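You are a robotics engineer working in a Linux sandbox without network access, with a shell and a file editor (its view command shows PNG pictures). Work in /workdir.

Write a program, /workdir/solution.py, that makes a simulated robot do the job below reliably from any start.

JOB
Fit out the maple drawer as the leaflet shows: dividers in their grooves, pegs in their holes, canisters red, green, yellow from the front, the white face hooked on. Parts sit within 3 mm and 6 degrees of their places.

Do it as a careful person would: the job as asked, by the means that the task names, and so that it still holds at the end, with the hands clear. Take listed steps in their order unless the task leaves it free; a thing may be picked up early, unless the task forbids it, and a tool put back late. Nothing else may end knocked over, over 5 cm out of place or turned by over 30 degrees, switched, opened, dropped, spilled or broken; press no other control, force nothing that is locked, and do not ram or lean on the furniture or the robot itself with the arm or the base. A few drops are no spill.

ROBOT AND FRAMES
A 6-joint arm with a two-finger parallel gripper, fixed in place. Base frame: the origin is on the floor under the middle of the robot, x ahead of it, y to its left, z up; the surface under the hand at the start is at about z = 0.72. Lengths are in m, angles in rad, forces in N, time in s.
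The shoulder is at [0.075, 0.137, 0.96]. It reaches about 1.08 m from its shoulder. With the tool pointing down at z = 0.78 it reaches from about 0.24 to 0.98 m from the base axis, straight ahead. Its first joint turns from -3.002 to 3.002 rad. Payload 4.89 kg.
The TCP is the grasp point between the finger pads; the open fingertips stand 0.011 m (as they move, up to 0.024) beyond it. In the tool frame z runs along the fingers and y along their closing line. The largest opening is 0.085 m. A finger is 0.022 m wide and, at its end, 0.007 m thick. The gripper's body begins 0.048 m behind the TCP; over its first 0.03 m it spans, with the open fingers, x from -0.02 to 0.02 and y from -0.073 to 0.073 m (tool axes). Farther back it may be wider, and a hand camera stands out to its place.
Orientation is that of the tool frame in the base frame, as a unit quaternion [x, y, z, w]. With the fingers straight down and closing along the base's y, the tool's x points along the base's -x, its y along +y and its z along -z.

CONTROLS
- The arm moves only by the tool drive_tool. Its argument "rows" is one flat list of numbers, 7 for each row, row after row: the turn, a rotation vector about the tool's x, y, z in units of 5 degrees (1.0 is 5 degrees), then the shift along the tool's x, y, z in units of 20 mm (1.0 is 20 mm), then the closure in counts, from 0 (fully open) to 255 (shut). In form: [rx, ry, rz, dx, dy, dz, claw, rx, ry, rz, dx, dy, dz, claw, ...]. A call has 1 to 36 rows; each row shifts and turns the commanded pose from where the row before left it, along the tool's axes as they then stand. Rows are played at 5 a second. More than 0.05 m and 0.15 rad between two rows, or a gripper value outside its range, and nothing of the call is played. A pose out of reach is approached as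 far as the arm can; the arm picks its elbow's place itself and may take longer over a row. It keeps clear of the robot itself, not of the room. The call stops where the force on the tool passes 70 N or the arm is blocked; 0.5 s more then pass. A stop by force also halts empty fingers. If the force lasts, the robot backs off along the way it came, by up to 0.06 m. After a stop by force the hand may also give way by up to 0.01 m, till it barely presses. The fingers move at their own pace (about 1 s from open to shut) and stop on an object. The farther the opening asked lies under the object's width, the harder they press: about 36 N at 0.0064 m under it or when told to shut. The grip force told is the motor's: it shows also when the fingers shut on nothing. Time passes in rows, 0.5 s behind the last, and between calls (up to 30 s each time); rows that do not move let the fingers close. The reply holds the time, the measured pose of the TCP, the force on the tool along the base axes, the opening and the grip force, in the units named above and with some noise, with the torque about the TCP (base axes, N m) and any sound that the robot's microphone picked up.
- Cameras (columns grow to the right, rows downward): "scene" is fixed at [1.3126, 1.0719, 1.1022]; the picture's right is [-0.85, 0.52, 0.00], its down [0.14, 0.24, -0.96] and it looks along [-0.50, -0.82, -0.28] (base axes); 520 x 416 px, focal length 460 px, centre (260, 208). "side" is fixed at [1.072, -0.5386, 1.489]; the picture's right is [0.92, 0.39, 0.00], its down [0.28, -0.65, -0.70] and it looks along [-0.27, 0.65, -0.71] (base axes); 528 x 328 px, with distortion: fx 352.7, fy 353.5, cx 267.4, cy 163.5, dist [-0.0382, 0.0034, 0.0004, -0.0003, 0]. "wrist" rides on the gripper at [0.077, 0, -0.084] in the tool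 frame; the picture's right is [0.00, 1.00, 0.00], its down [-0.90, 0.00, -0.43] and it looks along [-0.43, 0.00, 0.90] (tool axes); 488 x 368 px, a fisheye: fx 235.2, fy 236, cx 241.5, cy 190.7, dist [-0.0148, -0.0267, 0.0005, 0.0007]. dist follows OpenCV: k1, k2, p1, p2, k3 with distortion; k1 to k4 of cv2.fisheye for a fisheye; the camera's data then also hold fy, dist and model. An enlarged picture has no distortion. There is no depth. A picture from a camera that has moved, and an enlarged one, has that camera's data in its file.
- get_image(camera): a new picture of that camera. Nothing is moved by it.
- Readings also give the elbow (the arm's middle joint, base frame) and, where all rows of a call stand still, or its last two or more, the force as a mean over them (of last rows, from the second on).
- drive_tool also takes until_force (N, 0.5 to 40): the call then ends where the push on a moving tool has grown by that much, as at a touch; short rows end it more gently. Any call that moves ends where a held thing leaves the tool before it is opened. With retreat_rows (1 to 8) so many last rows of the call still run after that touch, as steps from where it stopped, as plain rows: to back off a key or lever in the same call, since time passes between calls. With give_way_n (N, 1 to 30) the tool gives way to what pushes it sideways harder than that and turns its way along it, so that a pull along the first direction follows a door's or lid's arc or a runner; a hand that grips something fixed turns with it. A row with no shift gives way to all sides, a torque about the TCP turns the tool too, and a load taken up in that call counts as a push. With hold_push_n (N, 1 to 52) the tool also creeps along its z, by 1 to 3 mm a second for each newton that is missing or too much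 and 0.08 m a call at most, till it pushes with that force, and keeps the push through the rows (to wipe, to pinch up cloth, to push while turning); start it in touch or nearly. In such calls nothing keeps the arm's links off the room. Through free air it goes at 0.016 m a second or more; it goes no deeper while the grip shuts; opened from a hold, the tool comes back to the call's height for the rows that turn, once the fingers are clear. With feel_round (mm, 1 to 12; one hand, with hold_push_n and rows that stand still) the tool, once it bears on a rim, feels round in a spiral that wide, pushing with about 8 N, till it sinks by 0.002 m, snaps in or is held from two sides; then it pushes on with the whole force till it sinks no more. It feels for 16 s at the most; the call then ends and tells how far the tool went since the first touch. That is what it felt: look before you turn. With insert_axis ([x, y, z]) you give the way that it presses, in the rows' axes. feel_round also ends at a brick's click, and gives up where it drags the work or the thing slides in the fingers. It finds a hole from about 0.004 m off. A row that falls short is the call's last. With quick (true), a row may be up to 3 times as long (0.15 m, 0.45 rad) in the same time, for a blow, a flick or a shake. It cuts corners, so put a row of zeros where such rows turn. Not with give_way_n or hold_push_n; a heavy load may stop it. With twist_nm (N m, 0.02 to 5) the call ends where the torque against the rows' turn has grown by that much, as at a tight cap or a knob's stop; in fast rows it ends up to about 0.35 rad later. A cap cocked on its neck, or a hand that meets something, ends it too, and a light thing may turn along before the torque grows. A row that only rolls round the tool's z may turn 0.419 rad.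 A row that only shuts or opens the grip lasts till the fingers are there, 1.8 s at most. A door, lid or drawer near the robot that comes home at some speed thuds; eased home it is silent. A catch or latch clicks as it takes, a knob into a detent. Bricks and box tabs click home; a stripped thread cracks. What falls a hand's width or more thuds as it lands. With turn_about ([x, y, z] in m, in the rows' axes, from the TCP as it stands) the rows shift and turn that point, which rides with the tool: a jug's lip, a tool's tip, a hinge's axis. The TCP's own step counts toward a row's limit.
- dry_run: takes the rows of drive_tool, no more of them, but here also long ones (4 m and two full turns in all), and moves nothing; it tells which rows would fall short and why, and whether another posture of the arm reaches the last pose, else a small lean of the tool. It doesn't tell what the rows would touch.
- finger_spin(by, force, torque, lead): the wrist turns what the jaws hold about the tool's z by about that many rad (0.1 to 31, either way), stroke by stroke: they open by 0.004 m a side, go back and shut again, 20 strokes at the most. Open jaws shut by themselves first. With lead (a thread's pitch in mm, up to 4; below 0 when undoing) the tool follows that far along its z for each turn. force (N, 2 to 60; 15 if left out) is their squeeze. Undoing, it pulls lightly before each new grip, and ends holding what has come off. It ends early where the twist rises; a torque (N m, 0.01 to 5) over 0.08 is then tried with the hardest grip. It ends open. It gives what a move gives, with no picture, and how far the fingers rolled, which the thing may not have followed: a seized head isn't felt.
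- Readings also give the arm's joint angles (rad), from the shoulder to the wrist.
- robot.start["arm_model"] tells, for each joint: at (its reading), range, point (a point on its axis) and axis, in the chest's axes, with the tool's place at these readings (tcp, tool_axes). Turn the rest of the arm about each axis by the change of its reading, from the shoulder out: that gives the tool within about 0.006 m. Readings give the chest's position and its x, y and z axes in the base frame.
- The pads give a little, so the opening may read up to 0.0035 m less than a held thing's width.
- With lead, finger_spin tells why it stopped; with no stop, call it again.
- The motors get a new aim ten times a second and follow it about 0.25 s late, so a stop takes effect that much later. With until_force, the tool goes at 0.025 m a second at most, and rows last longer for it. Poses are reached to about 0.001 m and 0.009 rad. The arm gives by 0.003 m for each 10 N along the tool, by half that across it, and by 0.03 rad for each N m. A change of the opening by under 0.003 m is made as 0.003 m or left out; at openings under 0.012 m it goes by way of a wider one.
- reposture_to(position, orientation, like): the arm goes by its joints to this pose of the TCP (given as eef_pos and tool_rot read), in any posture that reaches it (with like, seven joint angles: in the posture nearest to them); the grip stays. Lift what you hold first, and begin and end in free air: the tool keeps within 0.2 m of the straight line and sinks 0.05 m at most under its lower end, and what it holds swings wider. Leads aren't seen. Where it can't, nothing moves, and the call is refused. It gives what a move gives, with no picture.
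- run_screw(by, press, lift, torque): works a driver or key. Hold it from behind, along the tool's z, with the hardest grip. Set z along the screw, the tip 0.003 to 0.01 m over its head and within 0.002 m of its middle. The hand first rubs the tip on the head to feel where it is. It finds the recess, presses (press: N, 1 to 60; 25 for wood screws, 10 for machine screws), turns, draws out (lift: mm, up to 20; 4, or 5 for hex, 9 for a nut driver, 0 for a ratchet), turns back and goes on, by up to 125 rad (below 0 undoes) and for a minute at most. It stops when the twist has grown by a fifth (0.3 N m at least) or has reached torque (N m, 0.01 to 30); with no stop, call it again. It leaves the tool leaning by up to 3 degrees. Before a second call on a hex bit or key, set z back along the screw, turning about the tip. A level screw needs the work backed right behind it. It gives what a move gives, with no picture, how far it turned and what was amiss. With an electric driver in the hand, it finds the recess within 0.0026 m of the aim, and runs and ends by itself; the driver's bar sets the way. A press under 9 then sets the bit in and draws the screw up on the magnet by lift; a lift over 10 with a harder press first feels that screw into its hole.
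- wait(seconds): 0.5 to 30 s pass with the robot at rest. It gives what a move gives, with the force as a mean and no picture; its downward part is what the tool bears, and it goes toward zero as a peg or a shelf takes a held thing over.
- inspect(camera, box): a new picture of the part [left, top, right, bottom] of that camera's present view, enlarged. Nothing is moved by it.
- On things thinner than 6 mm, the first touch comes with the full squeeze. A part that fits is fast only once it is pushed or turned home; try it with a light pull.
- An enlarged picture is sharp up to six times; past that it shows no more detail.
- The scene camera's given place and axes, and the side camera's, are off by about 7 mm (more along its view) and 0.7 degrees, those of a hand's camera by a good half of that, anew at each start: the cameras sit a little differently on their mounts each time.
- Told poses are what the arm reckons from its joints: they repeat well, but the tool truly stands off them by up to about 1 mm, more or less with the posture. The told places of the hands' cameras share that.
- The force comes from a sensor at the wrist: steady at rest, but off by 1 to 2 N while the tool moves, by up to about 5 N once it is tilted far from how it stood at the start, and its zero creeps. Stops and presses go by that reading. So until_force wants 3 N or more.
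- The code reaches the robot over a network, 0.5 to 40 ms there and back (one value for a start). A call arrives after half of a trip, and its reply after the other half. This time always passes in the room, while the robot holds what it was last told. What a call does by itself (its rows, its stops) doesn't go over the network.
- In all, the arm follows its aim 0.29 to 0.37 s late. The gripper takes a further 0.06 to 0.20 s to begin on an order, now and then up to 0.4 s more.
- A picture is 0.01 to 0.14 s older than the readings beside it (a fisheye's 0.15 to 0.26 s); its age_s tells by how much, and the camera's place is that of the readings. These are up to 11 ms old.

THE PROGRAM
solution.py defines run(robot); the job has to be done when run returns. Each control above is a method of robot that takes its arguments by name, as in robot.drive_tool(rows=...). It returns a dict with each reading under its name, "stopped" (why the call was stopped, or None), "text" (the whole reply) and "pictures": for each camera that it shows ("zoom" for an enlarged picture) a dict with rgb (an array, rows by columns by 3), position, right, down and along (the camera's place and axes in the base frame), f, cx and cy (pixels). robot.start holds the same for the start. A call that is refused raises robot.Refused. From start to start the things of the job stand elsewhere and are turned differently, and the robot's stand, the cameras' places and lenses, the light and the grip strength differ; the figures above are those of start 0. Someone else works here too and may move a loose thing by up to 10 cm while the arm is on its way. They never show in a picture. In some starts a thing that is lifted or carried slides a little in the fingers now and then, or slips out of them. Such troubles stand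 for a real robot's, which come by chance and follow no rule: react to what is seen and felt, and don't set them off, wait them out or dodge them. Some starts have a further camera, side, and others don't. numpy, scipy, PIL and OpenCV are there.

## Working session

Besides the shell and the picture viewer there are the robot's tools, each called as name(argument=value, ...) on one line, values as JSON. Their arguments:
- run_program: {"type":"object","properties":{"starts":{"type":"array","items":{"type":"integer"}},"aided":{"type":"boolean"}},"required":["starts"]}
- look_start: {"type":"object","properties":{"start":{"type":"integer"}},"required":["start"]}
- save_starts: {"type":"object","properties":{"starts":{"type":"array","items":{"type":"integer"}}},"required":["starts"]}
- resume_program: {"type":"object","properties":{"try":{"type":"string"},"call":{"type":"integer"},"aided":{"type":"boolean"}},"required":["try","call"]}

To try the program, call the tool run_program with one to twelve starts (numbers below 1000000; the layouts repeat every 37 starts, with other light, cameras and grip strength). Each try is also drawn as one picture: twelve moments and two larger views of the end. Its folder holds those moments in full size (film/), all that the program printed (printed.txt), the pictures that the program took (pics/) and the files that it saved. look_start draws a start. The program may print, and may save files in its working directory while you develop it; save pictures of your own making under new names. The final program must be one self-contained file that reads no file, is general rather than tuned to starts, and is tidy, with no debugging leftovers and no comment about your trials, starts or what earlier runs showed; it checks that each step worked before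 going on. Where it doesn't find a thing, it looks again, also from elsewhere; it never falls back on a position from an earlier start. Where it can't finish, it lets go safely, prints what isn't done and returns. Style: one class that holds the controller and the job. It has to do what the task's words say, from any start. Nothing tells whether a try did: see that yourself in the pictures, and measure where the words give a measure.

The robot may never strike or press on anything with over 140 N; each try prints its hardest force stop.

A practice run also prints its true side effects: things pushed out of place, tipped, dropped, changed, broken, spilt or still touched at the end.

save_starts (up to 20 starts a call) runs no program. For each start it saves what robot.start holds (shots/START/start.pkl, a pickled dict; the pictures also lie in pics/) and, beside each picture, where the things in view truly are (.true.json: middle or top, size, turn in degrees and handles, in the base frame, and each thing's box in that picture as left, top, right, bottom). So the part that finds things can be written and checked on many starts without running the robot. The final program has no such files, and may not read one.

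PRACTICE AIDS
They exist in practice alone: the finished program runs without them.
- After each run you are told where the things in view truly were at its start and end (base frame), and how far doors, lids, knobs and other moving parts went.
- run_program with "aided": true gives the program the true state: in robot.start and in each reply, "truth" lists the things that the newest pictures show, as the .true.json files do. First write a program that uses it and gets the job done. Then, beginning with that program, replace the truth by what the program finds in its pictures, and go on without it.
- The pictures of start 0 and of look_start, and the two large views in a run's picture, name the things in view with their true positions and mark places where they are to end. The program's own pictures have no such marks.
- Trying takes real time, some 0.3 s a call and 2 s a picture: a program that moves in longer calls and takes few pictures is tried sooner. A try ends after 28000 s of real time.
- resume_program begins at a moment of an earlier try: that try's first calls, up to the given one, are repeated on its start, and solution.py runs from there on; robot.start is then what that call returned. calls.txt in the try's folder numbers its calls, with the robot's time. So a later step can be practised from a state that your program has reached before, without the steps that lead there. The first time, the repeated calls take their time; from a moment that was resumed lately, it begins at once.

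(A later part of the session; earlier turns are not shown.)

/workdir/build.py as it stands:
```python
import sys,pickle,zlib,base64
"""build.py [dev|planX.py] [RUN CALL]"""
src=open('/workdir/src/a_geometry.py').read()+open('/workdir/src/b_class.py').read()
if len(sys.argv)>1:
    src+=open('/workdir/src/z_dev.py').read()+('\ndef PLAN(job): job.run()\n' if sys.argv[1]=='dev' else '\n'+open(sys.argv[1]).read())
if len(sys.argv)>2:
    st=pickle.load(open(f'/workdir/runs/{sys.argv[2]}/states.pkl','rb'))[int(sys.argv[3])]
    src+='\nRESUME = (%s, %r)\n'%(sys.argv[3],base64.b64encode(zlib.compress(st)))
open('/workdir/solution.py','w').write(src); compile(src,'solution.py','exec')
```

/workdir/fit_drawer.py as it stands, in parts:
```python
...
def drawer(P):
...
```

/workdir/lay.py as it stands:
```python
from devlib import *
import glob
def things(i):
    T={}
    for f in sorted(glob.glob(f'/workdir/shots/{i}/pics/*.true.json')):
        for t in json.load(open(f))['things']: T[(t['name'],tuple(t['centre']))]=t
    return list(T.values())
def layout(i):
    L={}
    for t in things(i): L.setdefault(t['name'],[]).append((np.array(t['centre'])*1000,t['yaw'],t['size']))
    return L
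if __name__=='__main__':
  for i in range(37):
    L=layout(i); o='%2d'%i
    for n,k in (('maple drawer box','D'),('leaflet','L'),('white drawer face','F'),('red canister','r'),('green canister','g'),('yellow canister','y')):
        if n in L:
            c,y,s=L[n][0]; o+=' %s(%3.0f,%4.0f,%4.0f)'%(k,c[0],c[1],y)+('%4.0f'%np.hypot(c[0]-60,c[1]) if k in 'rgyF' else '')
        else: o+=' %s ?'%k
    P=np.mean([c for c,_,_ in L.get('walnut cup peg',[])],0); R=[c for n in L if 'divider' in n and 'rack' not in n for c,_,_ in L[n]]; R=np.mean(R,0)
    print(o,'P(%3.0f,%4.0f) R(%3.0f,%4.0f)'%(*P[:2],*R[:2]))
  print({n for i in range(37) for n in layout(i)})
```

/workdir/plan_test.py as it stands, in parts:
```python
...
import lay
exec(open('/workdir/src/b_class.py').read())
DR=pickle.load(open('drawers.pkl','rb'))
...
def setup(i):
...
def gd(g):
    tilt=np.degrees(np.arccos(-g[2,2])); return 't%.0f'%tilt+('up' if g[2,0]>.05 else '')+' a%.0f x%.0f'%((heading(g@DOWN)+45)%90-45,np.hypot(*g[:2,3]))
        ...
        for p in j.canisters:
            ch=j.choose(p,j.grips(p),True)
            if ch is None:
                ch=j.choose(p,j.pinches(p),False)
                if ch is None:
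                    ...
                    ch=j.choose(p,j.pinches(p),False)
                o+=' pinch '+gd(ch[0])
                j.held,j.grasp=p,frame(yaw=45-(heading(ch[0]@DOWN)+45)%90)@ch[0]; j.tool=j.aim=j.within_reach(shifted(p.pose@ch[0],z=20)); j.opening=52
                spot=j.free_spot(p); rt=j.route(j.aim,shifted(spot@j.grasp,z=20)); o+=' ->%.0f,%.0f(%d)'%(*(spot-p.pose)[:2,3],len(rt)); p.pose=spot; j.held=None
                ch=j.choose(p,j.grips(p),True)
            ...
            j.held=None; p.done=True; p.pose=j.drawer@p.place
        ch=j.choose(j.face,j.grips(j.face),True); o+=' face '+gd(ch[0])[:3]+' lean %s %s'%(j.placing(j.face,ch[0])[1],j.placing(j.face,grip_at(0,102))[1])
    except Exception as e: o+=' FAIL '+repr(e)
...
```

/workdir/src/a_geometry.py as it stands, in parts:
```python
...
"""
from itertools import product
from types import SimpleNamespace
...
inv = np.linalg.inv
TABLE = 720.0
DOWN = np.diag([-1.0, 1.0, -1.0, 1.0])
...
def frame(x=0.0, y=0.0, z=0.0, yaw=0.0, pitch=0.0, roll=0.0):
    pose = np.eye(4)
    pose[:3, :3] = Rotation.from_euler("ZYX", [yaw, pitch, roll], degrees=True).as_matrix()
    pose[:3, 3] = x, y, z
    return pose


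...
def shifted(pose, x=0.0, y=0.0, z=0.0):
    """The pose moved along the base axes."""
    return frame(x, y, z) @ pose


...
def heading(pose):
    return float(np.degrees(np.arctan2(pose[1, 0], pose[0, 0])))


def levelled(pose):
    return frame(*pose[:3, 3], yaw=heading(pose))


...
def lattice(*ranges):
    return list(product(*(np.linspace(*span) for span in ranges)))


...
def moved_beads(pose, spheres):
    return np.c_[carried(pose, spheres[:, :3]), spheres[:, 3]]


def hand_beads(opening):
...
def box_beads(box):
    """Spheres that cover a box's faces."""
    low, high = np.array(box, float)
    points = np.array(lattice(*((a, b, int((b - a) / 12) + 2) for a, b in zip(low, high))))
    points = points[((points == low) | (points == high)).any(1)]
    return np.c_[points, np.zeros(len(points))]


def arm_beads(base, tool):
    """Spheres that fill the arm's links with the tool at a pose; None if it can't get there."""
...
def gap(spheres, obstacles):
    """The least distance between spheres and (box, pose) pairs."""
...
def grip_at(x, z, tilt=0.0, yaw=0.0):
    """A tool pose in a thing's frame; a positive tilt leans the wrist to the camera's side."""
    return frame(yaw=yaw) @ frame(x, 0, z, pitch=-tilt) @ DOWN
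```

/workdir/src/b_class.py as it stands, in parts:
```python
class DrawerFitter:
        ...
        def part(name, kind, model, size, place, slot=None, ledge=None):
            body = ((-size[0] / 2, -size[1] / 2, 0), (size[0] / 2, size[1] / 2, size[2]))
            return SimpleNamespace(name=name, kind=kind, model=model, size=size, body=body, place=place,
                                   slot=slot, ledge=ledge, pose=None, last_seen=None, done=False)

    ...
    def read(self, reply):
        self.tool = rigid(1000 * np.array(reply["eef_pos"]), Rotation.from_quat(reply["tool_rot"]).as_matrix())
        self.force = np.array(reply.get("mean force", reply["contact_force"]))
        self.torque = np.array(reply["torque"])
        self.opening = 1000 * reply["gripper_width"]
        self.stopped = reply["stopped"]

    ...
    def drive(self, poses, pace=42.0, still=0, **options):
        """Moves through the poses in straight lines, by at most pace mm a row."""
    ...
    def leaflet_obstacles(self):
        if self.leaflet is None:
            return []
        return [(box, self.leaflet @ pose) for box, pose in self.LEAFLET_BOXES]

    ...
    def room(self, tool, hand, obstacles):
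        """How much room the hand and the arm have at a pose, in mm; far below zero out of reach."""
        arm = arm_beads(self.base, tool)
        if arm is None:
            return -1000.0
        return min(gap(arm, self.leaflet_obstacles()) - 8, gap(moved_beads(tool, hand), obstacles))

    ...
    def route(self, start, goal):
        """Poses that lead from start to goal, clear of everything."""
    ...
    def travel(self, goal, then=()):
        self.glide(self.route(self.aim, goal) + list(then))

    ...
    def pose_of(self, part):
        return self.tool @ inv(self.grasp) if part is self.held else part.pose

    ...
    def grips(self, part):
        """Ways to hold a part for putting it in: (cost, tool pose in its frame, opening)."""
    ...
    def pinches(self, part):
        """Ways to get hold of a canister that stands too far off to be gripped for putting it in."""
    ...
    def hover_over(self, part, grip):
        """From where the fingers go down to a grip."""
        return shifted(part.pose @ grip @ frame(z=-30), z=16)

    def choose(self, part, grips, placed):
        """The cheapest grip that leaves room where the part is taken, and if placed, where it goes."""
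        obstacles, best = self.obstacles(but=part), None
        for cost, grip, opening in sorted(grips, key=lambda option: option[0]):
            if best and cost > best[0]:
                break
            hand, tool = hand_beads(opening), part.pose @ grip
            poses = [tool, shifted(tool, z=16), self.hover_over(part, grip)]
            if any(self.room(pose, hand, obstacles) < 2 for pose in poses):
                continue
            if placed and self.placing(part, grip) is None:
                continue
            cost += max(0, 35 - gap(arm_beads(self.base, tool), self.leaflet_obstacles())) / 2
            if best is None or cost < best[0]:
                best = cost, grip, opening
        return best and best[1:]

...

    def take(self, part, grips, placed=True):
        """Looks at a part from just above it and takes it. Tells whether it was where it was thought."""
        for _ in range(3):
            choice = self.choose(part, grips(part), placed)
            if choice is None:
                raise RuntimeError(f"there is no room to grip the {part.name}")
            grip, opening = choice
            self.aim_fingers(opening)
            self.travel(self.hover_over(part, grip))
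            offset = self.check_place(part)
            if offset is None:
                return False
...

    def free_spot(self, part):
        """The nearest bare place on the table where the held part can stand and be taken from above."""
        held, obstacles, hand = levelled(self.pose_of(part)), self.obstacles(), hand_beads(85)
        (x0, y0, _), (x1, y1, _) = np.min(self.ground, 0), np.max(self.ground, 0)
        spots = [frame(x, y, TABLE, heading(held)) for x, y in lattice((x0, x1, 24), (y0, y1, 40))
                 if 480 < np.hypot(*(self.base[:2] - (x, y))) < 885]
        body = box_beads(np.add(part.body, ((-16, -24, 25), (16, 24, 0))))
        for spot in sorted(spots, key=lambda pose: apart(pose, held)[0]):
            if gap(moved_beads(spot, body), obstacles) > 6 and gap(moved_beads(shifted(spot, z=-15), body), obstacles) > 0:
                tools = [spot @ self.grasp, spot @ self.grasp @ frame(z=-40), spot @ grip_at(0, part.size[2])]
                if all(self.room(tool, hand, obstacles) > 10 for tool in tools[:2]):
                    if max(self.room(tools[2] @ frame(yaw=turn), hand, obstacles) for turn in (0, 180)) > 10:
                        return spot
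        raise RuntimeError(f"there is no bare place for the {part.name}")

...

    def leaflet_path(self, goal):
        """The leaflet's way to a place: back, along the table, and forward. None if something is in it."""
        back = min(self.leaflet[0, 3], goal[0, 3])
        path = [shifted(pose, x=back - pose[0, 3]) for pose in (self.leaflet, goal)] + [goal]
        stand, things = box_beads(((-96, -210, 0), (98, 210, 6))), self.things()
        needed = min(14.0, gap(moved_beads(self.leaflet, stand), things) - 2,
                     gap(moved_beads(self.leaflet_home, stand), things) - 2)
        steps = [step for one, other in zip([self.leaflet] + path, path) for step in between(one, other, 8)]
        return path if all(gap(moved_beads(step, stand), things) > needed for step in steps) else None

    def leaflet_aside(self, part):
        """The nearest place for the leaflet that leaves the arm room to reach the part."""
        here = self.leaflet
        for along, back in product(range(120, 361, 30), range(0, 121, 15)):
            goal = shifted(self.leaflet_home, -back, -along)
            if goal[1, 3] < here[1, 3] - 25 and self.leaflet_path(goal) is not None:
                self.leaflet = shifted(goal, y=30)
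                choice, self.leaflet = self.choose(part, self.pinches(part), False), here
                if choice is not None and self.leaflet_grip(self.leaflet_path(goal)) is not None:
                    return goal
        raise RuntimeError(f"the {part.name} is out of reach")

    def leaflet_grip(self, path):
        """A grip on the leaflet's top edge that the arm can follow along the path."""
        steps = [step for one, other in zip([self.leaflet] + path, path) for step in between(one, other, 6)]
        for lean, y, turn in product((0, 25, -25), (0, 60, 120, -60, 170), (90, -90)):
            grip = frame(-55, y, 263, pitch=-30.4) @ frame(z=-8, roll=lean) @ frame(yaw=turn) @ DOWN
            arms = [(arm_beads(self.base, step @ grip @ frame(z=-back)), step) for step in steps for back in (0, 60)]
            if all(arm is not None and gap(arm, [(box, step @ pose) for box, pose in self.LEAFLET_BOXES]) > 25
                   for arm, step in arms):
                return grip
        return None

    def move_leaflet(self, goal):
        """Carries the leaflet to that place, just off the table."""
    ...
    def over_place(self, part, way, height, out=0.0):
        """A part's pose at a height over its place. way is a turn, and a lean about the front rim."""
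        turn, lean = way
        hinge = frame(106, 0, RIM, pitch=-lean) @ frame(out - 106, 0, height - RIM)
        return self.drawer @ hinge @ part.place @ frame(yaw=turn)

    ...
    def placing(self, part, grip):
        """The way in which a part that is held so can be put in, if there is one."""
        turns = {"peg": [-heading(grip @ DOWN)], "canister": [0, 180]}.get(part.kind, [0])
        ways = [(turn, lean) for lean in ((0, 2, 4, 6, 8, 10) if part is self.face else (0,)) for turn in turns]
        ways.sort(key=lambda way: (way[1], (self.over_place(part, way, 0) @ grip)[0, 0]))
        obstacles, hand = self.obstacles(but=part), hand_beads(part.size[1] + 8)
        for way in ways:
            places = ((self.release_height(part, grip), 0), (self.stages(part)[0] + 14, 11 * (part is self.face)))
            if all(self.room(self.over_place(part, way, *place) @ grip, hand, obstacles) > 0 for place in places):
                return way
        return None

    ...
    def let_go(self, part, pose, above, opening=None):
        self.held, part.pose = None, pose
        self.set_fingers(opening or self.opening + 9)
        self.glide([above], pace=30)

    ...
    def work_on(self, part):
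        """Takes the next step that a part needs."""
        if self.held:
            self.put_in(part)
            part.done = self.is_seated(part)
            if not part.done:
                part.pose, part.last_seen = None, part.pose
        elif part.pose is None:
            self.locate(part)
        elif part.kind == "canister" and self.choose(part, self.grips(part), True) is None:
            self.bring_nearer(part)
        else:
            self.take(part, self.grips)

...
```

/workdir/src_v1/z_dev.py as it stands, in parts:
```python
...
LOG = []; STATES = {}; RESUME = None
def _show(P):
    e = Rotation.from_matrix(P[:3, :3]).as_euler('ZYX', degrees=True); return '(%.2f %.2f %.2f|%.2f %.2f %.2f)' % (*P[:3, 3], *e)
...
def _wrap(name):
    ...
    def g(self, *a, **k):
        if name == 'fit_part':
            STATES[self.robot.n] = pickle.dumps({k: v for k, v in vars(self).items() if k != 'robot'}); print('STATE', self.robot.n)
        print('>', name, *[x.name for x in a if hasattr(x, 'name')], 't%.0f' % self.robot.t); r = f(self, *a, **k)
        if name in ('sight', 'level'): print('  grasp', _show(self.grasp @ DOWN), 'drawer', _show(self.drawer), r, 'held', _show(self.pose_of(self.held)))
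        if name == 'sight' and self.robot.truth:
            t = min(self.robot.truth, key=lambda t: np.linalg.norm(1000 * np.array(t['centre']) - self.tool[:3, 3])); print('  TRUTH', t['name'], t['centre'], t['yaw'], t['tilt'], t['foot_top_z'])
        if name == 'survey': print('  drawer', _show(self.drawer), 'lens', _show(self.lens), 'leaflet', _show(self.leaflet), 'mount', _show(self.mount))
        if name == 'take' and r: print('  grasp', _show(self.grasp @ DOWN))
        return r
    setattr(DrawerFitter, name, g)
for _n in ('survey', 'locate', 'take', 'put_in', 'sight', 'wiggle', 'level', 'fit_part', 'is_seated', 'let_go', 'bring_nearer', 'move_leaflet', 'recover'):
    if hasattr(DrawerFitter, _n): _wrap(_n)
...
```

```bash
cd /workdir && cat > t6.py <<'EOF'
from plan_test import *
for i in (0,2,3,10,11,19,34,36):
    j=setup(i); home=j.leaflet
    for p in j.canisters: p.done=True; p.pose=j.drawer@p.place
    for name,lf in (('home',home),('aside',shifted(home,-30,-260))):
      j.leaflet=lf
      for tilt in (0,-20):
        g=grip_at(0,90,tilt); o=[]
        for lean in (0,2,4,6,8,10,12,14):
            m=[]
            for h,out in ((12,0),(33,9)):
                a=arm_beads(j.base,j.over_place(j.face,(0,lean),h,out)@g); m.append(-99 if a is None else gap(a,j.leaflet_obstacles()))
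            o.append('%4.0f'%min(m))
        print(i,name.ljust(5),'%3d'%tilt,*o)
EOF
python3 t6.py
```

```text
0 home    0  -99   43   68   86  101  112  121  128
0 home  -20   58   75   88  100  110  117  123  128
0 aside   0  -99   46   68   84   97  108  115  122
0 aside -20   52   69   82   93  101  108  114  120
2 home    0  -99  -99  -99  -99   33   61   81   87
2 home  -20  -99  -99  -99  -99   30   57   75   81
2 aside   0  -99  -99  -99  -99   29   58   77   90
2 aside -20  -99  -99  -99  -99   29   55   73   85
3 home    0  -99  -99   19   53   73   88  100  108
3 home  -20  -99  -99   27   52   70   83   93  101
3 aside   0  -99  -99   16   47   67   82   93  101
3 aside -20  -99  -99   22   47   64   77   86   94
10 home    0  -99  -99  -99   35   63   83   92   97
10 home  -20  -99  -99  -99   39   63   81   87   90
10 aside   0  -99  -99  -99   46   70   88  102  112
10 aside -20  -99  -99  -99   39   62   80   93  103
11 home    0  -99  -99  -99  -99  -99   37   61   75
11 home  -20  -99  -99  -99  -99  -99   36   56   69
11 aside   0  -99  -99  -99  -99  -99   40   59   71
11 aside -20  -99  -99  -99  -99  -99   27   45   57
19 home    0  -99  -99  -99  -99   37   63   81   94
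19 home  -20  -99  -99  -99  -99   40   62   79   89
19 aside   0  -99  -99  -99  -99   39   62   80   92
19 aside -20  -99  -99  -99  -99   40   62   78   89
34 home    0  -99  -99  -99  -99   34   62   81   91
34 home  -20  -99  -99  -99   15   47   68   84   89
34 aside   0  -99  -99  -99  -99   34   59   77   88
34 aside -20  -99  -99  -99   12   40   58   72   81
36 home    0  -99  -99   26   51   69   83   93  100
36 home  -20   16   42   58   71   82   90   97  103
36 aside   0  -99  -99   17   40   56   69   78   85
36 aside -20    8   30   45   57   67   75   81   86
```

```bash
cd /workdir && python3 - <<'EOF'
p='src/b_class.py'; s=open(p).read()
def rep(a,b,cnt=1):
    global s
    assert a in s, a
    s=s.replace(a,b,cnt)
def between(a,b,new):
    global s
    i=s.index(a); j=s.index(b,i); s=s[:i]+new+s[j:]
rep('''    def choose(self, part, grips, placed):
        """The cheapest grip that leaves room where the part is taken, and if placed, where it goes."""
        obstacles, best = self.obstacles(but=part), None
        for cost, grip, opening in sorted(grips, key=lambda option: option[0]):''','''    def choose(self, part, grips, goal):
        """The cheapest of the grips that leaves room where the part is taken, and for which there is a goal."""
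        obstacles, best = self.obstacles(but=part), None
        for cost, grip, opening in sorted(grips(part), key=lambda option: option[0]):''')
rep('''            if placed and self.placing(part, grip) is None:
                continue
            cost += max(0, 35 - gap(arm_beads(self.base, tool), self.leaflet_obstacles())) / 2
            if best is None or cost < best[0]:
''','''            cost += max(0, 35 - gap(arm_beads(self.base, tool), self.leaflet_obstacles())) / 2
            if (best is None or cost < best[0]) and goal(part, grip) is not None:
''')
rep("def take(self, part, grips, placed=True):","def take(self, part, grips, goal):")
rep("self.choose(part, grips(part), placed)","self.choose(part, grips, goal)")
rep('self.choose(part, self.grips(part), True) is None','self.choose(part, self.grips, self.placing) is None')
rep('self.take(part, self.grips)','self.take(part, self.grips, self.placing)')
rep("(0, 2, 4, 6, 8, 10) if","range(0, 13, 2) if")
between('    def free_spot(self, part):','    def leaflet_path','''    def free_spot(self, part, grip):
        """A near, bare place on the table where a part that is held so can be stood, if there is one."""
        here = levelled(self.pose_of(part))
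        obstacles, things, hand = self.obstacles(but=part), self.things(but=part), hand_beads(85)
        (x0, y0, _), (x1, y1, _) = np.min(self.ground, 0), np.max(self.ground, 0)
        spots = [frame(x, y, TABLE, heading(here)) for x, y in lattice((x0, x1, 20), (y0, y1, 36))
                 if 480 < np.hypot(*(self.base[:2] - (x, y))) < 885]
        body = box_beads(np.add(part.body, ((-12, -18, 0), (12, 18, 0))))
        bare = (spot for spot in sorted(spots, key=lambda pose: np.linalg.norm((pose - here)[:2, 3]))
                if gap(moved_beads(spot, body), things + self.leaflet_obstacles()) > 10)
        for spot in islice(bare, 30 if part is self.held else 6):
            ends = [spot @ grip, shifted(spot @ grip @ frame(z=-35), z=16)]
            upright = [spot @ grip_at(0, part.size[2], yaw=turn) for turn in (0, 180)]
            way = [arm_beads(self.base, shifted(step @ grip, z=20)) for step in between(here, spot, 5)]
            if (all(self.room(tool, hand, obstacles) > 6 for tool in ends)
                    and any(self.room(tool, hand, obstacles) > 10 for tool in upright)
                    and all(arm is not None and gap(arm, self.leaflet_obstacles()) > 12 for arm in way)):
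                return spot
        return None

    def set_down(self, part):
        """Stands the held part on the table."""
        spot = self.free_spot(part, self.grasp)
        if spot is None:
            raise RuntimeError(f"there is no bare place for the {part.name}")
        self.travel(shifted(spot @ self.grasp, z=20))
        self.drive([shifted(spot @ self.grasp, z=-3)], pace=3, until_force=4)
        self.let_go(part, spot, shifted(self.aim @ frame(z=-35), z=16), opening=85)

    def bring_nearer(self, part):
        """Sets a canister nearer. The leaflet is moved aside first if the arm can't reach over it."""
        if self.choose(part, self.pinches, self.free_spot) is None:
            self.move_leaflet(self.leaflet_aside(part))
        elif self.take(part, self.pinches, self.free_spot):
            self.set_down(part)

''')
between('    def leaflet_aside(self, part):','    def leaflet_grip','''    def leaflet_aside(self, part):
        """The nearest place for the leaflet that leaves the arm room to reach the part."""
        here = self.leaflet
        for along in range(160, 401, 40):
            goals = (shifted(self.leaflet_home, -back, -along) for back in range(0, 121, 10))
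            goal = next((goal for goal in goals if self.leaflet_path(goal)), None)
            if goal is not None and goal[1, 3] < here[1, 3] - 25:
                self.leaflet = shifted(goal, y=40)
                choice, self.leaflet = self.choose(part, self.pinches, self.free_spot), here
                if choice is not None and self.leaflet_grip(self.leaflet_path(goal)) is not None:
                    return goal
        raise RuntimeError(f"the {part.name} is out of reach")

''')
open(p,'w').write(s)
g=open('src/a_geometry.py').read().replace("from itertools import product","from itertools import islice, product"); open('src/a_geometry.py','w').write(g)
t=open('plan_test.py').read()
t=t.replace("j.choose(p,j.grips(p),True)","j.choose(p,j.grips,j.placing)").replace("j.choose(p,j.pinches(p),False)","j.choose(p,j.pinches,j.free_spot)").replace("j.free_spot(p)","j.free_spot(p,j.grasp)").replace("j.choose(j.face,j.grips(j.face),True)","j.choose(j.face,j.grips,j.placing)")
t=t.replace("o+=' pinch '+gd(ch[0])","o+=' pinch '+gd(ch[0])+' g%.0f'%gap(arm_beads(j.base,p.pose@ch[0]),j.leaflet_obstacles()); j.aim=j.tool=frame(720,450,1000)@DOWN; j.opening=85; j.claw=0; j.route(j.aim,j.hover_over(p,ch[0]))")
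open('plan_test.py','w').write(t)
EOF
(timeout 550 python3 plan_test.py $(seq 0 18) > /tmp/a.txt & timeout 550 python3 plan_test.py $(seq 19 36) > /tmp/b.txt; wait; cat /tmp/a.txt /tmp/b.txt)
```

```text
 0 r:t20 a| g:t0 a0| LEAF(0 -280 y0) pinch t50 a24 x15 g59 ->-220,-22(1) y:t0 a0| face t0  lean 2 2 2s
 1 r:t20 a| g:t0 a0| LEAF(0 -280 y0) pinch t50 a12 x8 g86 ->-245,18(1) y:t0 a0| face t0  lean 0 0 2s
 2 r:t20 a| g:t0 a0| pinch t35 a-0 x0 g13 ->-145,-14(1) y:t0 a0| face t0  lean 8 8 1s
 3 r:t10 a| g:t0 a0| LEAF(0 -320 y0) pinch t50 a0 x0 g50 ->-169,-28(1) y:t0 a0| face t0  lean 6 6 2s
 4 r:t0 a0| g:t0 a0| pinch t35 a24 x15 g11 ->-166,-37(1) y:t0 a0| face t0  lean 0 0 1s
 5 r:t0 a0| g:t0 a0| y:t20 a| face t0  lean 0 0 1s
 6 r:t0 a0| g:t0 a0| y:t30 a| face t0  lean 0 0 1s
 7 r:t0 a0| g:t0 a0| y:t10 a| face t0  lean 0 0 1s
 8 r:t10 a| g:t0 a0| LEAF(0 -280 y0) pinch t35 a0 x0 g25 ->-217,2(1) y:t0 a0| face t0  lean 0 0 2s
 9 r:t30 a| g:t0 a0| LEAF(0 -280 y0) pinch t50 a0 x0 g28 ->-203,-30(1) y:t0 a0| face t0  lean 0 0 2s
10 r:t20 a| g:t0 a0| pinch t35 a12 x15 g15 ->-149,-6(1) y:t0 a0| face t0  lean 6 6 1s
11 r:t10 a| g:t0 a0| LEAF(0 -280 y0) pinch t50 a12 x8 g76 ->-195,0(1) y:t0 a0| face t0  lean 10 10 2s
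12 r:t0 a0| g:t0 a0| y:t20 a| face t0  lean 0 0 1s
13 r:t20 a| g:t0 a0| LEAF(0 -280 y0) pinch t43 a12 x0 g35 ->-219,22(1) y:t0 a0| face t0  lean 2 2 2s
14 r:t10 a| g:t0 a0| LEAF(-30 -240 y0) pinch t35 a-24 x0 g28 ->-185,-7(1) y:t0 a0| face t0  lean 0 0 2s
15 r:t10 a| g:t0 a0| LEAF(0 -280 y0) pinch t43 a12 x0 g67 ->-192,-33(1) y:t0 a0| face t0  lean 0 0 2s
16 r:t10 a| g:t0 a0| LEAF(-30 -280 y0) pinch t50 a24 x0 g39 ->-234,0(1) y:t0 a0| face t0  lean 0 0 2s
17 r:t0 a0| g:t0 a0| pinch t25 a-0 x0 g53 ->-112,11(1) y:t0 a0| face t0  lean 0 0 1s
18 r:t0 a0| g:t0 a0| y:t10 a| face t0  lean 0 0 1s
19 r:t10 a| g:t0 a0| LEAF(0 -200 y0) pinch t43 a0 x0 g47 ->-186,-2(1) y:t0 a0| face t0  lean 8 8 1s
20 r:t20 a| g:t0 a0| pinch t43 a-0 x15 g14 ->-152,-42(1) y:t0 a0| face t0  lean 0 0 2s
21 r:t0 a0| g:t0 a0| pinch t35 a-0 x0 g28 ->-139,9(1) y:t0 a0| face t0  lean 0 0 1s
22 r:t10 a| g:t0 a0| pinch t35 a24 x0 g14 ->-162,19(1) y:t0 a0| face t0  lean 0 0 2s
23 r:t0 a0| g:t0 a0| y:t30 a| face t0  lean 2 2 1s
24 r:t0 a0| g:t0 a0| pinch t25 a-0 x0 g49 ->-110,7(1) y:t0 a0| face t0  lean 0 0 1s
25 r:t0 a0| g:t0 a0| y:t30 a| face t0  lean 0 0 1s
26 r:t0 a0| g:t0 a0| y:t10 a| face t0  lean 0 0 1s
27 r:t30up| g:t0 a0| pinch t35 a12 x15 g19 ->-180,-4(1) y:t0 a0| face t0  lean 0 0 2s
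28 r:t0 a0| g:t0 a0| y:t30 a| face t0  lean 0 0 1s
29 r:t0 a0| g:t0 a0| pinch t35 a12 x0 g23 ->-107,-42(1) y:t0 a0| face t0  lean 0 0 1s
30 pinch t15 a-0 x0 g58 ->-56,-41(1) r:t0 a0| g:t0 a0| y:t30 a| face t0  lean 0 0 1s
31 r:t10 a| g:t0 a0| pinch t35up a0 x0 g17 ->-164,-8(1) y:t0 a0| face t0  lean 0 0 1s
32 r:t10 a| g:t0 a0| pinch t43 a-0 x0 g13 ->-192,0(2) y:t0 a0| face t0  lean 0 0 1s
33 r:t0 a0| g:t0 a0| y:t20 a| face t0  lean 0 0 1s
34 pinch t15 a-0 x0 g32 ->-192,0(3) r:t0 a0| g:t0 a0| LEAF(-80 -320 y0) pinch t50 a24 x8 g74 ->-188,-34(1) y:t0 a0| face t0  lean 8 8 3s
35 r:t0 a0| g:t0 a0| y:t10up| face t0  lean 0 0 1s
36 r:t30 a| g:t0 a0| LEAF(0 -360 y0) pinch t43 a-24 x0 g58 ->-213,-14(2) y:t0 a0| face t0  lean 4 4 2s
```

```bash
cd /workdir && python3 - <<'EOF'
p='src/z_dev.py'; s=open(p).read()
s=s.replace("'bring_nearer', 'move_leaflet', 'recover')","'bring_nearer', 'move_leaflet', 'recover', 'set_down', 'settle_face', 'grip_deeper', 'search_drawer', 'search_leaflet', 'shows_in_place', 'check_place')")
s=s.replace("        if name == 'take' and r:","        if name in ('shows_in_place', 'check_place'): print('  =', r, 'q%.2f' % LOG[-1]['quality'], _show(inv(LOG[-1]['pose']) @ LOG[-1]['out']))\n        if name == 'search_leaflet': print('  leaflet', _show(self.leaflet), [(t['centre'], t['yaw']) for t in self.robot.truth or [] if t['name'] == 'leaflet'])\n        if name == 'take' and r:")
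open(p,'w').write(s)
EOF
python3 build.py dev
```

```text
(no output)
```

run_program(starts=[0,11,34], aided=true)

```text
start 0: the program ran to its end; ended at 541 s after 363 calls; force stops 0; side effects: none; picture: runs/018_start0/film.png
truly, at the start (base frame, m): long notched divider middle [0.879, -0.083, 0.748], turned 100.0 degrees; long plain divider middle [0.872, -0.043, 0.748], turned 100.0 degrees; long plain divider middle [0.886, -0.122, 0.748], turned 100.0 degrees; short notched divider middle [0.9, -0.201, 0.748], turned 100.0 degrees; short notched divider middle [0.893, -0.161, 0.748], turned 100.0 degrees; walnut cup peg middle [0.712, -0.188, 0.759], turned 81.0 degrees; walnut cup peg middle [0.665, -0.181, 0.759], turned 81.0 degrees; walnut cup peg middle [0.721, -0.134, 0.759], turned 81.0 degrees; walnut cup peg middle [0.673, -0.126, 0.759], turned 81.0 degrees; walnut cup peg middle [0.729, -0.08, 0.759], turned 81.0 degrees; walnut cup peg middle [0.682, -0.072, 0.759], turned 81.0 degrees; red canister middle [0.799, 0.6, 0.754], turned 86.0 degrees; green canister middle [0.691, 0.625, 0.754], turned 79.0 degrees; yellow canister middle [0.906, 0.64, 0.754], turned 80.0 degrees; white drawer face middle [0.73, 0.5, 0.771], turned 177.0 degrees; leaflet middle [0.501, 0.19, 0.853], turned 87.0 degrees
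truly, at the end (base frame, m): long notched divider middle [0.816, 0.137, 0.75], turned 90.0 degrees; long plain divider middle [0.816, 0.204, 0.75], turned 90.0 degrees; long plain divider middle [0.816, 0.267, 0.75], turned 90.0 degrees; short notched divider middle [0.85, 0.137, 0.75], turned -180.0 degrees; short notched divider middle [0.782, 0.137, 0.75], turned -180.0 degrees; walnut cup peg middle [0.753, 0.353, 0.763], turned 79.0 degrees; walnut cup peg middle [0.816, 0.299, 0.763], turned 81.0 degrees; walnut cup peg middle [0.754, 0.299, 0.763], turned 81.0 degrees; walnut cup peg middle [0.878, 0.353, 0.763], turned 81.0 degrees; walnut cup peg middle [0.816, 0.353, 0.763], turned 81.0 degrees; walnut cup peg middle [0.877, 0.3, 0.763], turned 81.0 degrees; red canister middle [0.883, 0.235, 0.762], turned 90.0 degrees; green canister middle [0.817, 0.236, 0.762], turned 90.0 degrees; yellow canister middle [0.751, 0.236, 0.762], turned 90.0 degrees; white drawer face middle [0.575, 0.56, 0.765], turned 88.0 degrees
 -97.1 1241.5] F [-0.86, -0.42, 0.94] T [-0.03, 0.03, -0.01] w84.9 
    scan white 353 [0.88, 0.66, 0.6] (504.10 -95.37 720.47|-3.30 0.00 0.00)
    fit white [353] q0.81 (504.45 -91.76 720.71|-3.33 -0.05 -0.00) d (0.14 3.62 0.25|-0.03 -0.05 -0.00)
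    fit white [353] q0.81 (504.60 -91.80 720.89|-3.34 -0.09 -0.00) d (0.15 -0.02 0.17|-0.00 -0.04 -0.00)
    fit white [353] q0.60 (505.59 -68.01 720.60|-3.35 -0.03 0.00) d (-0.76 -5.18 0.13|-0.64 -0.03 0.00)
    fit white [353] q0.81 (504.45 -91.72 720.76|-3.34 -0.07 0.00) d (0.25 -1.23 0.16|0.01 -0.04 -0.00)
    fit white [353] q0.57 (507.88 -29.06 720.59|-3.40 -0.03 -0.00) d (0.15 -2.43 0.12|-0.69 -0.03 -0.00)
    fit white [353] q0.81 (504.44 -91.71 720.76|-3.34 -0.06 0.00) d (0.28 4.75 0.17|0.05 -0.04 0.00)
  leaflet (504.45 -91.72 720.76|-3.34 0.00 0.00) []
  #354 t522.4 16r [ 423.4  -86.2 1029.1] F [-1.15, 0.56, -0.13] T [-0.02, -0.09, 0.0] w49.9 
  #355 t523.3 1r [ 432.   -87.4 1012.5] F [-1.0, 0.4, -0.1] T [-0.03, -0.15, 0.0] w49.9 
  #356 t525.7 9r until_force=4 [453.7 -88.1 976.5] F [-0.9, 0.6, 0.4] T [-0.03, -0.11, -0.04] w49.9 
  #357 t527.3 1r [453.4 -88.4 976.4] F [-1.02, 0.85, 0.01] T [0.02, -0.12, -0.03] w2.8 
  #358 t533.0 25r [451.2 189.8 976.4] F [-0.7, 0.7, -2.5] T [0.05, -0.1, -0.01] w2.8 
  #359 t534.4 1r [452.1 189.5 976.6] F [-0.86, 0.26, -0.31] T [0.01, -0.11, 0.01] w50.5 
  #360 t535.6 3r [ 421.4  191.6 1027.9] F [-0.9, 0.5, -0.4] T [-0.02, -0.14, -0.02] w50.5 
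> search_leaflet t536
  #361 t539.5 16r [ 672.7  165.3 1239.5] F [-1.17, -0.43, 0.81] T [0.07, 0.0, -0.06] w85.3 
    scan white 362 [0.88, 0.67, 0.64] (501.57 183.89 720.19|-3.22 0.00 0.00)
    fit white [362] q0.81 (501.44 182.03 720.43|-3.17 -0.04 0.00) d (-0.03 -1.86 0.24|0.05 -0.04 0.00)
    fit white [362] q0.81 (501.68 181.91 720.58|-3.17 -0.07 0.01) d (0.25 -0.11 0.15|0.00 -0.03 0.01)
    fit white [362] q0.60 (503.21 216.47 720.31|-3.23 -0.03 -0.00) d (-1.01 2.53 0.12|-0.01 -0.03 -0.00)
    fit white [362] q0.81 (501.60 181.82 720.47|-3.17 -0.06 0.00) d (0.34 -4.69 0.16|0.06 -0.03 0.01)
    fit white [362] q0.56 (505.08 250.32 720.30|-3.27 -0.03 -0.00) d (-0.20 -1.07 0.11|-0.94 -0.03 -0.00)
    fit white [362] q0.81 (501.57 181.84 720.46|-3.17 -0.05 0.00) d (0.40 -1.07 0.16|0.10 -0.03 0.01)
  leaflet (501.57 181.84 720.46|-3.17 0.00 0.00) []
  #363 t541.4 4r [ 566.3  135.9 1340.1] F [-0.4, -0.6, -0.4] T [0.05, -0.03, -0.04] w85.3 
Not done: white face






























END t541 real 1061 done xxxxxxxxxxxxxx-

start 11: the program ran to its end; ended at 289 s after 216 calls; force stops 0; side effects: none; picture: runs/018_start11/film.png
truly, at the start (base frame, m): long notched divider middle [0.943, -0.215, 0.748], turned 66.0 degrees; long plain divider middle [0.959, -0.178, 0.748], turned 66.0 degrees; long plain divider middle [0.927, -0.251, 0.748], turned 66.0 degrees; short notched divider middle [0.894, -0.324, 0.748], turned 66.0 degrees; short notched divider middle [0.91, -0.288, 0.748], turned 66.0 degrees; walnut cup peg middle [0.729, -0.256, 0.759], turned 102.0 degrees; walnut cup peg middle [0.682, -0.266, 0.759], turned 102.0 degrees; walnut cup peg middle [0.717, -0.203, 0.759], turned 102.0 degrees; walnut cup peg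 middle [0.67, -0.213, 0.759], turned 102.0 degrees; walnut cup peg middle [0.705, -0.149, 0.759], turned 102.0 degrees; walnut cup peg middle [0.659, -0.159, 0.759], turned 102.0 degrees; red canister middle [0.876, 0.476, 0.754], turned -119.0 degrees; green canister middle [0.686, 0.479, 0.754], turned 82.0 degrees; yellow canister middle [0.987, 0.49, 0.754], turned 76.0 degrees; white drawer face middle [0.823, 0.366, 0.771], turned -178.0 degrees; leaflet middle [0.519, 0.12, 0.853], turned 91.0 degrees
truly, at the end (base frame, m): long notched divider middle [0.865, -0.012, 0.75], turned 90.0 degrees; long plain divider middle [0.865, 0.054, 0.75], turned 90.0 degrees; long plain divider middle [0.866, 0.117, 0.75], turned 90.0 degrees; short notched divider middle [0.899, -0.013, 0.75], turned 180.0 degrees; short notched divider middle [0.831, -0.012, 0.75], turned 180.0 degrees; walnut cup peg middle [0.729, -0.256, 0.759], turned 102.0 degrees; walnut cup peg middle [0.866, 0.149, 0.763], turned 102.0 degrees; walnut cup peg middle [0.784, 0.071, 0.76], turned -128.0 degrees; walnut cup peg middle [0.928, 0.203, 0.763], turned 102.0 degrees; walnut cup peg middle [0.866, 0.202, 0.763], turned 102.0 degrees; walnut cup peg middle [0.927, 0.149, 0.763], turned 102.0 degrees; red canister middle [0.876, 0.476, 0.754], turned -119.0 degrees; green canister middle [0.686, 0.479, 0.754], turned 82.0 degrees; yellow canister middle [0.987, 0.49, 0.754], turned 76.0 degrees; white drawer face middle [0.823, 0.366, 0.771], turned -178.0 degrees; drawer front rest middle [0.823, 0.362, 0.733], turned 92.0 degrees
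d (-0.07 1.74 0.02|0.16 0.00 -0.00)
    fit red [214] q0.47 (873.40 471.31 719.66|60.73 0.00 0.00) d (6.40 -1.78 0.01|-1.18 0.00 0.00)
    fit red [214] q0.54 (876.26 475.79 719.65|79.32 -0.00 0.00) d (1.71 0.49 0.00|3.37 -0.00 0.00)
    scan green 214 [0.66, 0.32, 0.32] (687.57 477.75 719.65|-8.76 0.00 0.00)
    fit green [214] q0.71 (687.06 478.42 719.65|-8.46 0.00 -0.00) d (-0.60 0.58 -0.00|0.30 0.00 -0.00)
    fit green [214] q0.48 (691.52 484.66 719.65|-92.93 -0.00 0.00) d (-1.91 0.08 0.00|0.77 -0.00 0.00)
    fit green [214] q0.49 (691.65 484.59 719.66|87.43 0.00 -0.00) d (1.86 -0.23 0.00|0.89 0.00 -0.00)
    scan yellow 214 [0.65, 0.43, 0.41] (985.07 489.00 719.65|-17.73 0.00 0.00)
    fit yellow [214] q0.97 (988.38 490.57 719.68|-14.42 0.00 -0.00) d (2.68 2.50 0.03|3.32 0.00 -0.00)
    fit yellow [214] q0.55 (977.99 487.57 719.65|66.08 0.00 -0.00) d (3.75 -5.62 0.00|0.72 0.00 -0.00)
    fit yellow [214] q0.27 (987.06 484.27 719.65|72.35 0.00 -0.00) d (1.23 1.02 0.00|3.76 0.00 -0.00)
    scan white 214 [0.9, 0.59, 0.58] (822.57 361.50 725.65|1.99 0.00 0.00)
    fit white [214] q0.74 (822.81 361.02 725.80|1.90 -0.00 0.00) d (0.23 -0.49 0.15|-0.08 -0.00 0.00)
    fit white [214] q0.77 (822.81 361.05 725.93|1.90 -0.00 0.00) d (0.00 0.03 0.13|-0.00 -0.00 0.00)
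    fit white [214] q0.66 (833.51 361.33 725.65|1.87 0.00 0.00) d (-0.31 -0.16 -0.00|-0.12 0.00 0.00)
    fit white [214] q0.74 (822.80 361.02 725.79|1.91 -0.00 0.00) d (-0.72 0.04 0.15|0.04 -0.00 0.00)
    fit white [214] q0.59 (802.25 360.27 725.62|1.91 0.00 -0.00) d (-0.35 -1.22 -0.03|0.33 0.00 -0.00)
    fit white [214] q0.73 (822.80 361.02 725.77|1.90 -0.00 0.00) d (0.56 0.06 0.15|-0.01 -0.00 0.00)
    scan walnut 215 [0.32, 0.32, 0.32] (865.07 210.25 719.65|9.66 0.00 0.00)
    fit walnut [215] q0.59 (862.38 211.72 719.65|10.47 -0.00 0.00) d (-2.41 1.89 0.00|0.81 -0.00 0.00)
    fit walnut [215] q0.00 (863.10 210.98 719.65|36.09 0.00 -0.00) d (-1.14 1.76 0.00|-0.90 0.00 -0.00)
    fit walnut [215] q0.59 (863.29 208.98 719.65|-17.64 0.00 -0.00) d (-0.87 1.01 -0.00|0.03 0.00 -0.00)
> take peg 5 t286
peg 5: there is no room to grip the peg 5
> take peg 5 t286
peg 5: there is no room to grip the peg 5
> take peg 5 t286
peg 5: there is no room to grip the peg 5
  #216 t288.8 3r [ 780.4  437.6 1068.9] F [0.3, 0.3, -0.3] T [-0.01, 0.05, -0.02] w84.8 
Not done: peg 5, peg 6, red canister, green canister, yellow canister, white face






























END t289 real 586 done xxxxxxxxx------

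start 34: the program ran to its end; ended at 532 s after 364 calls; force stops 0; side effects: none; picture: runs/018_start34/film.png
truly, at the start (base frame, m): long notched divider middle [0.933, -0.151, 0.748], turned 88.0 degrees; long plain divider middle [0.934, -0.111, 0.748], turned 88.0 degrees; long plain divider middle [0.932, -0.191, 0.748], turned 88.0 degrees; short notched divider middle [0.93, -0.271, 0.748], turned 88.0 degrees; short notched divider middle [0.931, -0.231, 0.748], turned 88.0 degrees; walnut cup peg middle [0.645, -0.227, 0.759], turned 65.0 degrees; walnut cup peg middle [0.601, -0.207, 0.759], turned 65.0 degrees; walnut cup peg middle [0.668, -0.177, 0.759], turned 65.0 degrees; walnut cup peg middle [0.624, -0.157, 0.759], turned 65.0 degrees; walnut cup peg middle [0.691, -0.127, 0.759], turned 65.0 degrees; walnut cup peg middle [0.647, -0.107, 0.759], turned 65.0 degrees; red canister middle [0.865, 0.521, 0.754], turned 105.0 degrees; green canister middle [0.777, 0.454, 0.754], turned -12.0 degrees; yellow canister middle [0.996, 0.494, 0.754], turned 74.0 degrees; white drawer face middle [0.862, 0.347, 0.771], turned -179.0 degrees; leaflet middle [0.545, 0.153, 0.853], turned 94.0 degrees
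truly, at the end (base frame, m): long notched divider middle [0.865, 0.037, 0.75], turned 90.0 degrees; long plain divider middle [0.866, 0.104, 0.75], turned 90.0 degrees; long plain divider middle [0.865, 0.167, 0.75], turned 90.0 degrees; short notched divider middle [0.899, 0.037, 0.75], turned 180.0 degrees; short notched divider middle [0.831, 0.037, 0.75], turned 180.0 degrees; walnut cup peg middle [0.803, 0.253, 0.763], turned 65.0 degrees; walnut cup peg middle [0.866, 0.199, 0.763], turned 65.0 degrees; walnut cup peg middle [0.804, 0.199, 0.763], turned 65.0 degrees; walnut cup peg middle [0.927, 0.253, 0.763], turned 65.0 degrees; walnut cup peg middle [0.865, 0.253, 0.763], turned 65.0 degrees; walnut cup peg middle [0.927, 0.199, 0.763], turned 65.0 degrees; red canister middle [0.931, 0.136, 0.762], turned 90.0 degrees; green canister middle [0.866, 0.135, 0.762], turned -90.0 degrees; yellow canister middle [0.801, 0.135, 0.762], turned 90.0 degrees; white drawer face middle [0.991, 0.129, 0.768], turned 90.0 degrees
-110.2 1241.5] F [-0.42, -0.16, 0.3] T [0.02, 0.09, -0.05] w85.2 
    scan white 354 [0.95, 0.68, 0.65] (443.47 -121.99 721.69|3.21 0.00 0.00)
    fit white [354] q0.85 (444.56 -124.70 722.05|3.43 -0.05 -0.01) d (0.94 -2.77 0.37|0.23 -0.05 -0.01)
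    fit white [354] q0.85 (444.87 -124.75 722.30|3.42 -0.08 -0.01) d (0.31 -0.06 0.24|-0.01 -0.03 -0.01)
    fit white [354] q0.61 (443.11 -105.46 721.83|3.43 -0.03 -0.00) d (0.55 -4.77 0.14|-0.67 -0.03 -0.00)
    fit white [354] q0.85 (444.68 -124.61 722.07|3.41 -0.07 -0.01) d (0.42 3.29 0.25|-0.02 -0.04 -0.01)
    fit white [354] q0.59 (441.65 -81.20 721.83|3.41 -0.03 -0.00) d (0.47 -3.00 0.14|-0.68 -0.03 -0.00)
    fit white [354] q0.85 (444.67 -124.61 722.07|3.41 -0.07 -0.01) d (0.44 1.49 0.24|0.00 -0.04 -0.01)
  leaflet (444.87 -124.75 722.30|3.42 0.00 0.00) []
  #355 t511.8 16r [ 363.8 -128.9 1030.2] F [-0.43, 1.05, -0.59] T [-0.06, -0.05, -0.03] w50.0 
  #356 t512.6 1r [ 373.4 -128.2 1014.8] F [-0.3, 0.6, -0.4] T [-0.07, -0.12, 0.01] w50.0 
  #357 t515.0 9r until_force=4 [ 393.9 -127.2  978.3] F [-0.5, 0.3, -0.2] T [-0.04, -0.13, 0.01] w50.0 
  #358 t516.6 1r [ 393.9 -127.1  978. ] F [-0.74, 0.52, -0.09] T [-0.22, -0.11, -0.07] w2.8 
  #359 t523.8 33r [495.6 152.2 977.4] F [0.2, 1.4, 0.8] T [-0.25, 0.11, 0.0] w2.8 
  #360 t525.4 1r [495.4 152.1 976.7] F [-0.2, -0.08, 0.32] T [0.01, -0.05, 0.05] w49.6 
  #361 t526.6 3r [ 465.2  150.1 1027.6] F [-0.6, 0.2, -1.0] T [-0.01, -0.18, 0.0] w49.6 
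> search_leaflet t527
  #362 t530.4 16r [ 670.1  146.5 1240.2] F [-0.41, 0.34, 1.01] T [-0.03, 0.05, -0.03] w84.8 
    scan white 363 [0.69, 0.67, 0.62] (547.03 154.25 721.42|3.78 0.00 0.00)
    fit white [363] q0.86 (547.17 154.53 721.80|3.92 -0.06 0.00) d (0.16 0.27 0.38|0.14 -0.06 0.00)
    fit white [363] q0.83 (547.31 155.30 721.98|3.90 -0.09 -0.00) d (0.19 0.76 0.19|-0.02 -0.03 -0.00)
    fit white [363] q0.86 (547.23 153.81 721.81|3.92 -0.06 0.00) d (0.50 4.54 0.39|0.13 -0.06 0.00)
    fit white [363] q0.86 (547.34 155.16 722.00|3.90 -0.09 -0.00) d (0.20 1.35 0.20|-0.02 -0.03 -0.00)
    fit white [363] q0.59 (543.79 197.32 721.55|3.79 -0.03 0.00) d (-0.98 -3.11 0.13|-0.58 -0.03 0.00)
    fit white [363] q0.82 (547.13 155.62 721.72|3.90 -0.07 -0.00) d (0.58 3.17 0.17|0.11 -0.04 -0.00)
  leaflet (547.34 155.16 722.00|3.90 0.00 0.00) []
  #364 t532.5 4r [ 573.2  122.6 1340.5] F [0.9, 0.3, -0.2] T [-0.03, 0.15, -0.02] w84.8 
The drawer is fitted out.






























END t532 real 1045 done xxxxxxxxxxxxxxx
```

```bash
ls /workdir/runs
```

```text
002_start1
004_start0
005_start0
006_start0
007_start0
007_start34
007_start37
007_start7
008_start0
009_start0
010_start18
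011_start18
012_start18
013_start18
014_start18
015_start18
016_start18
017_start18
018_start0
018_start11
018_start34
```

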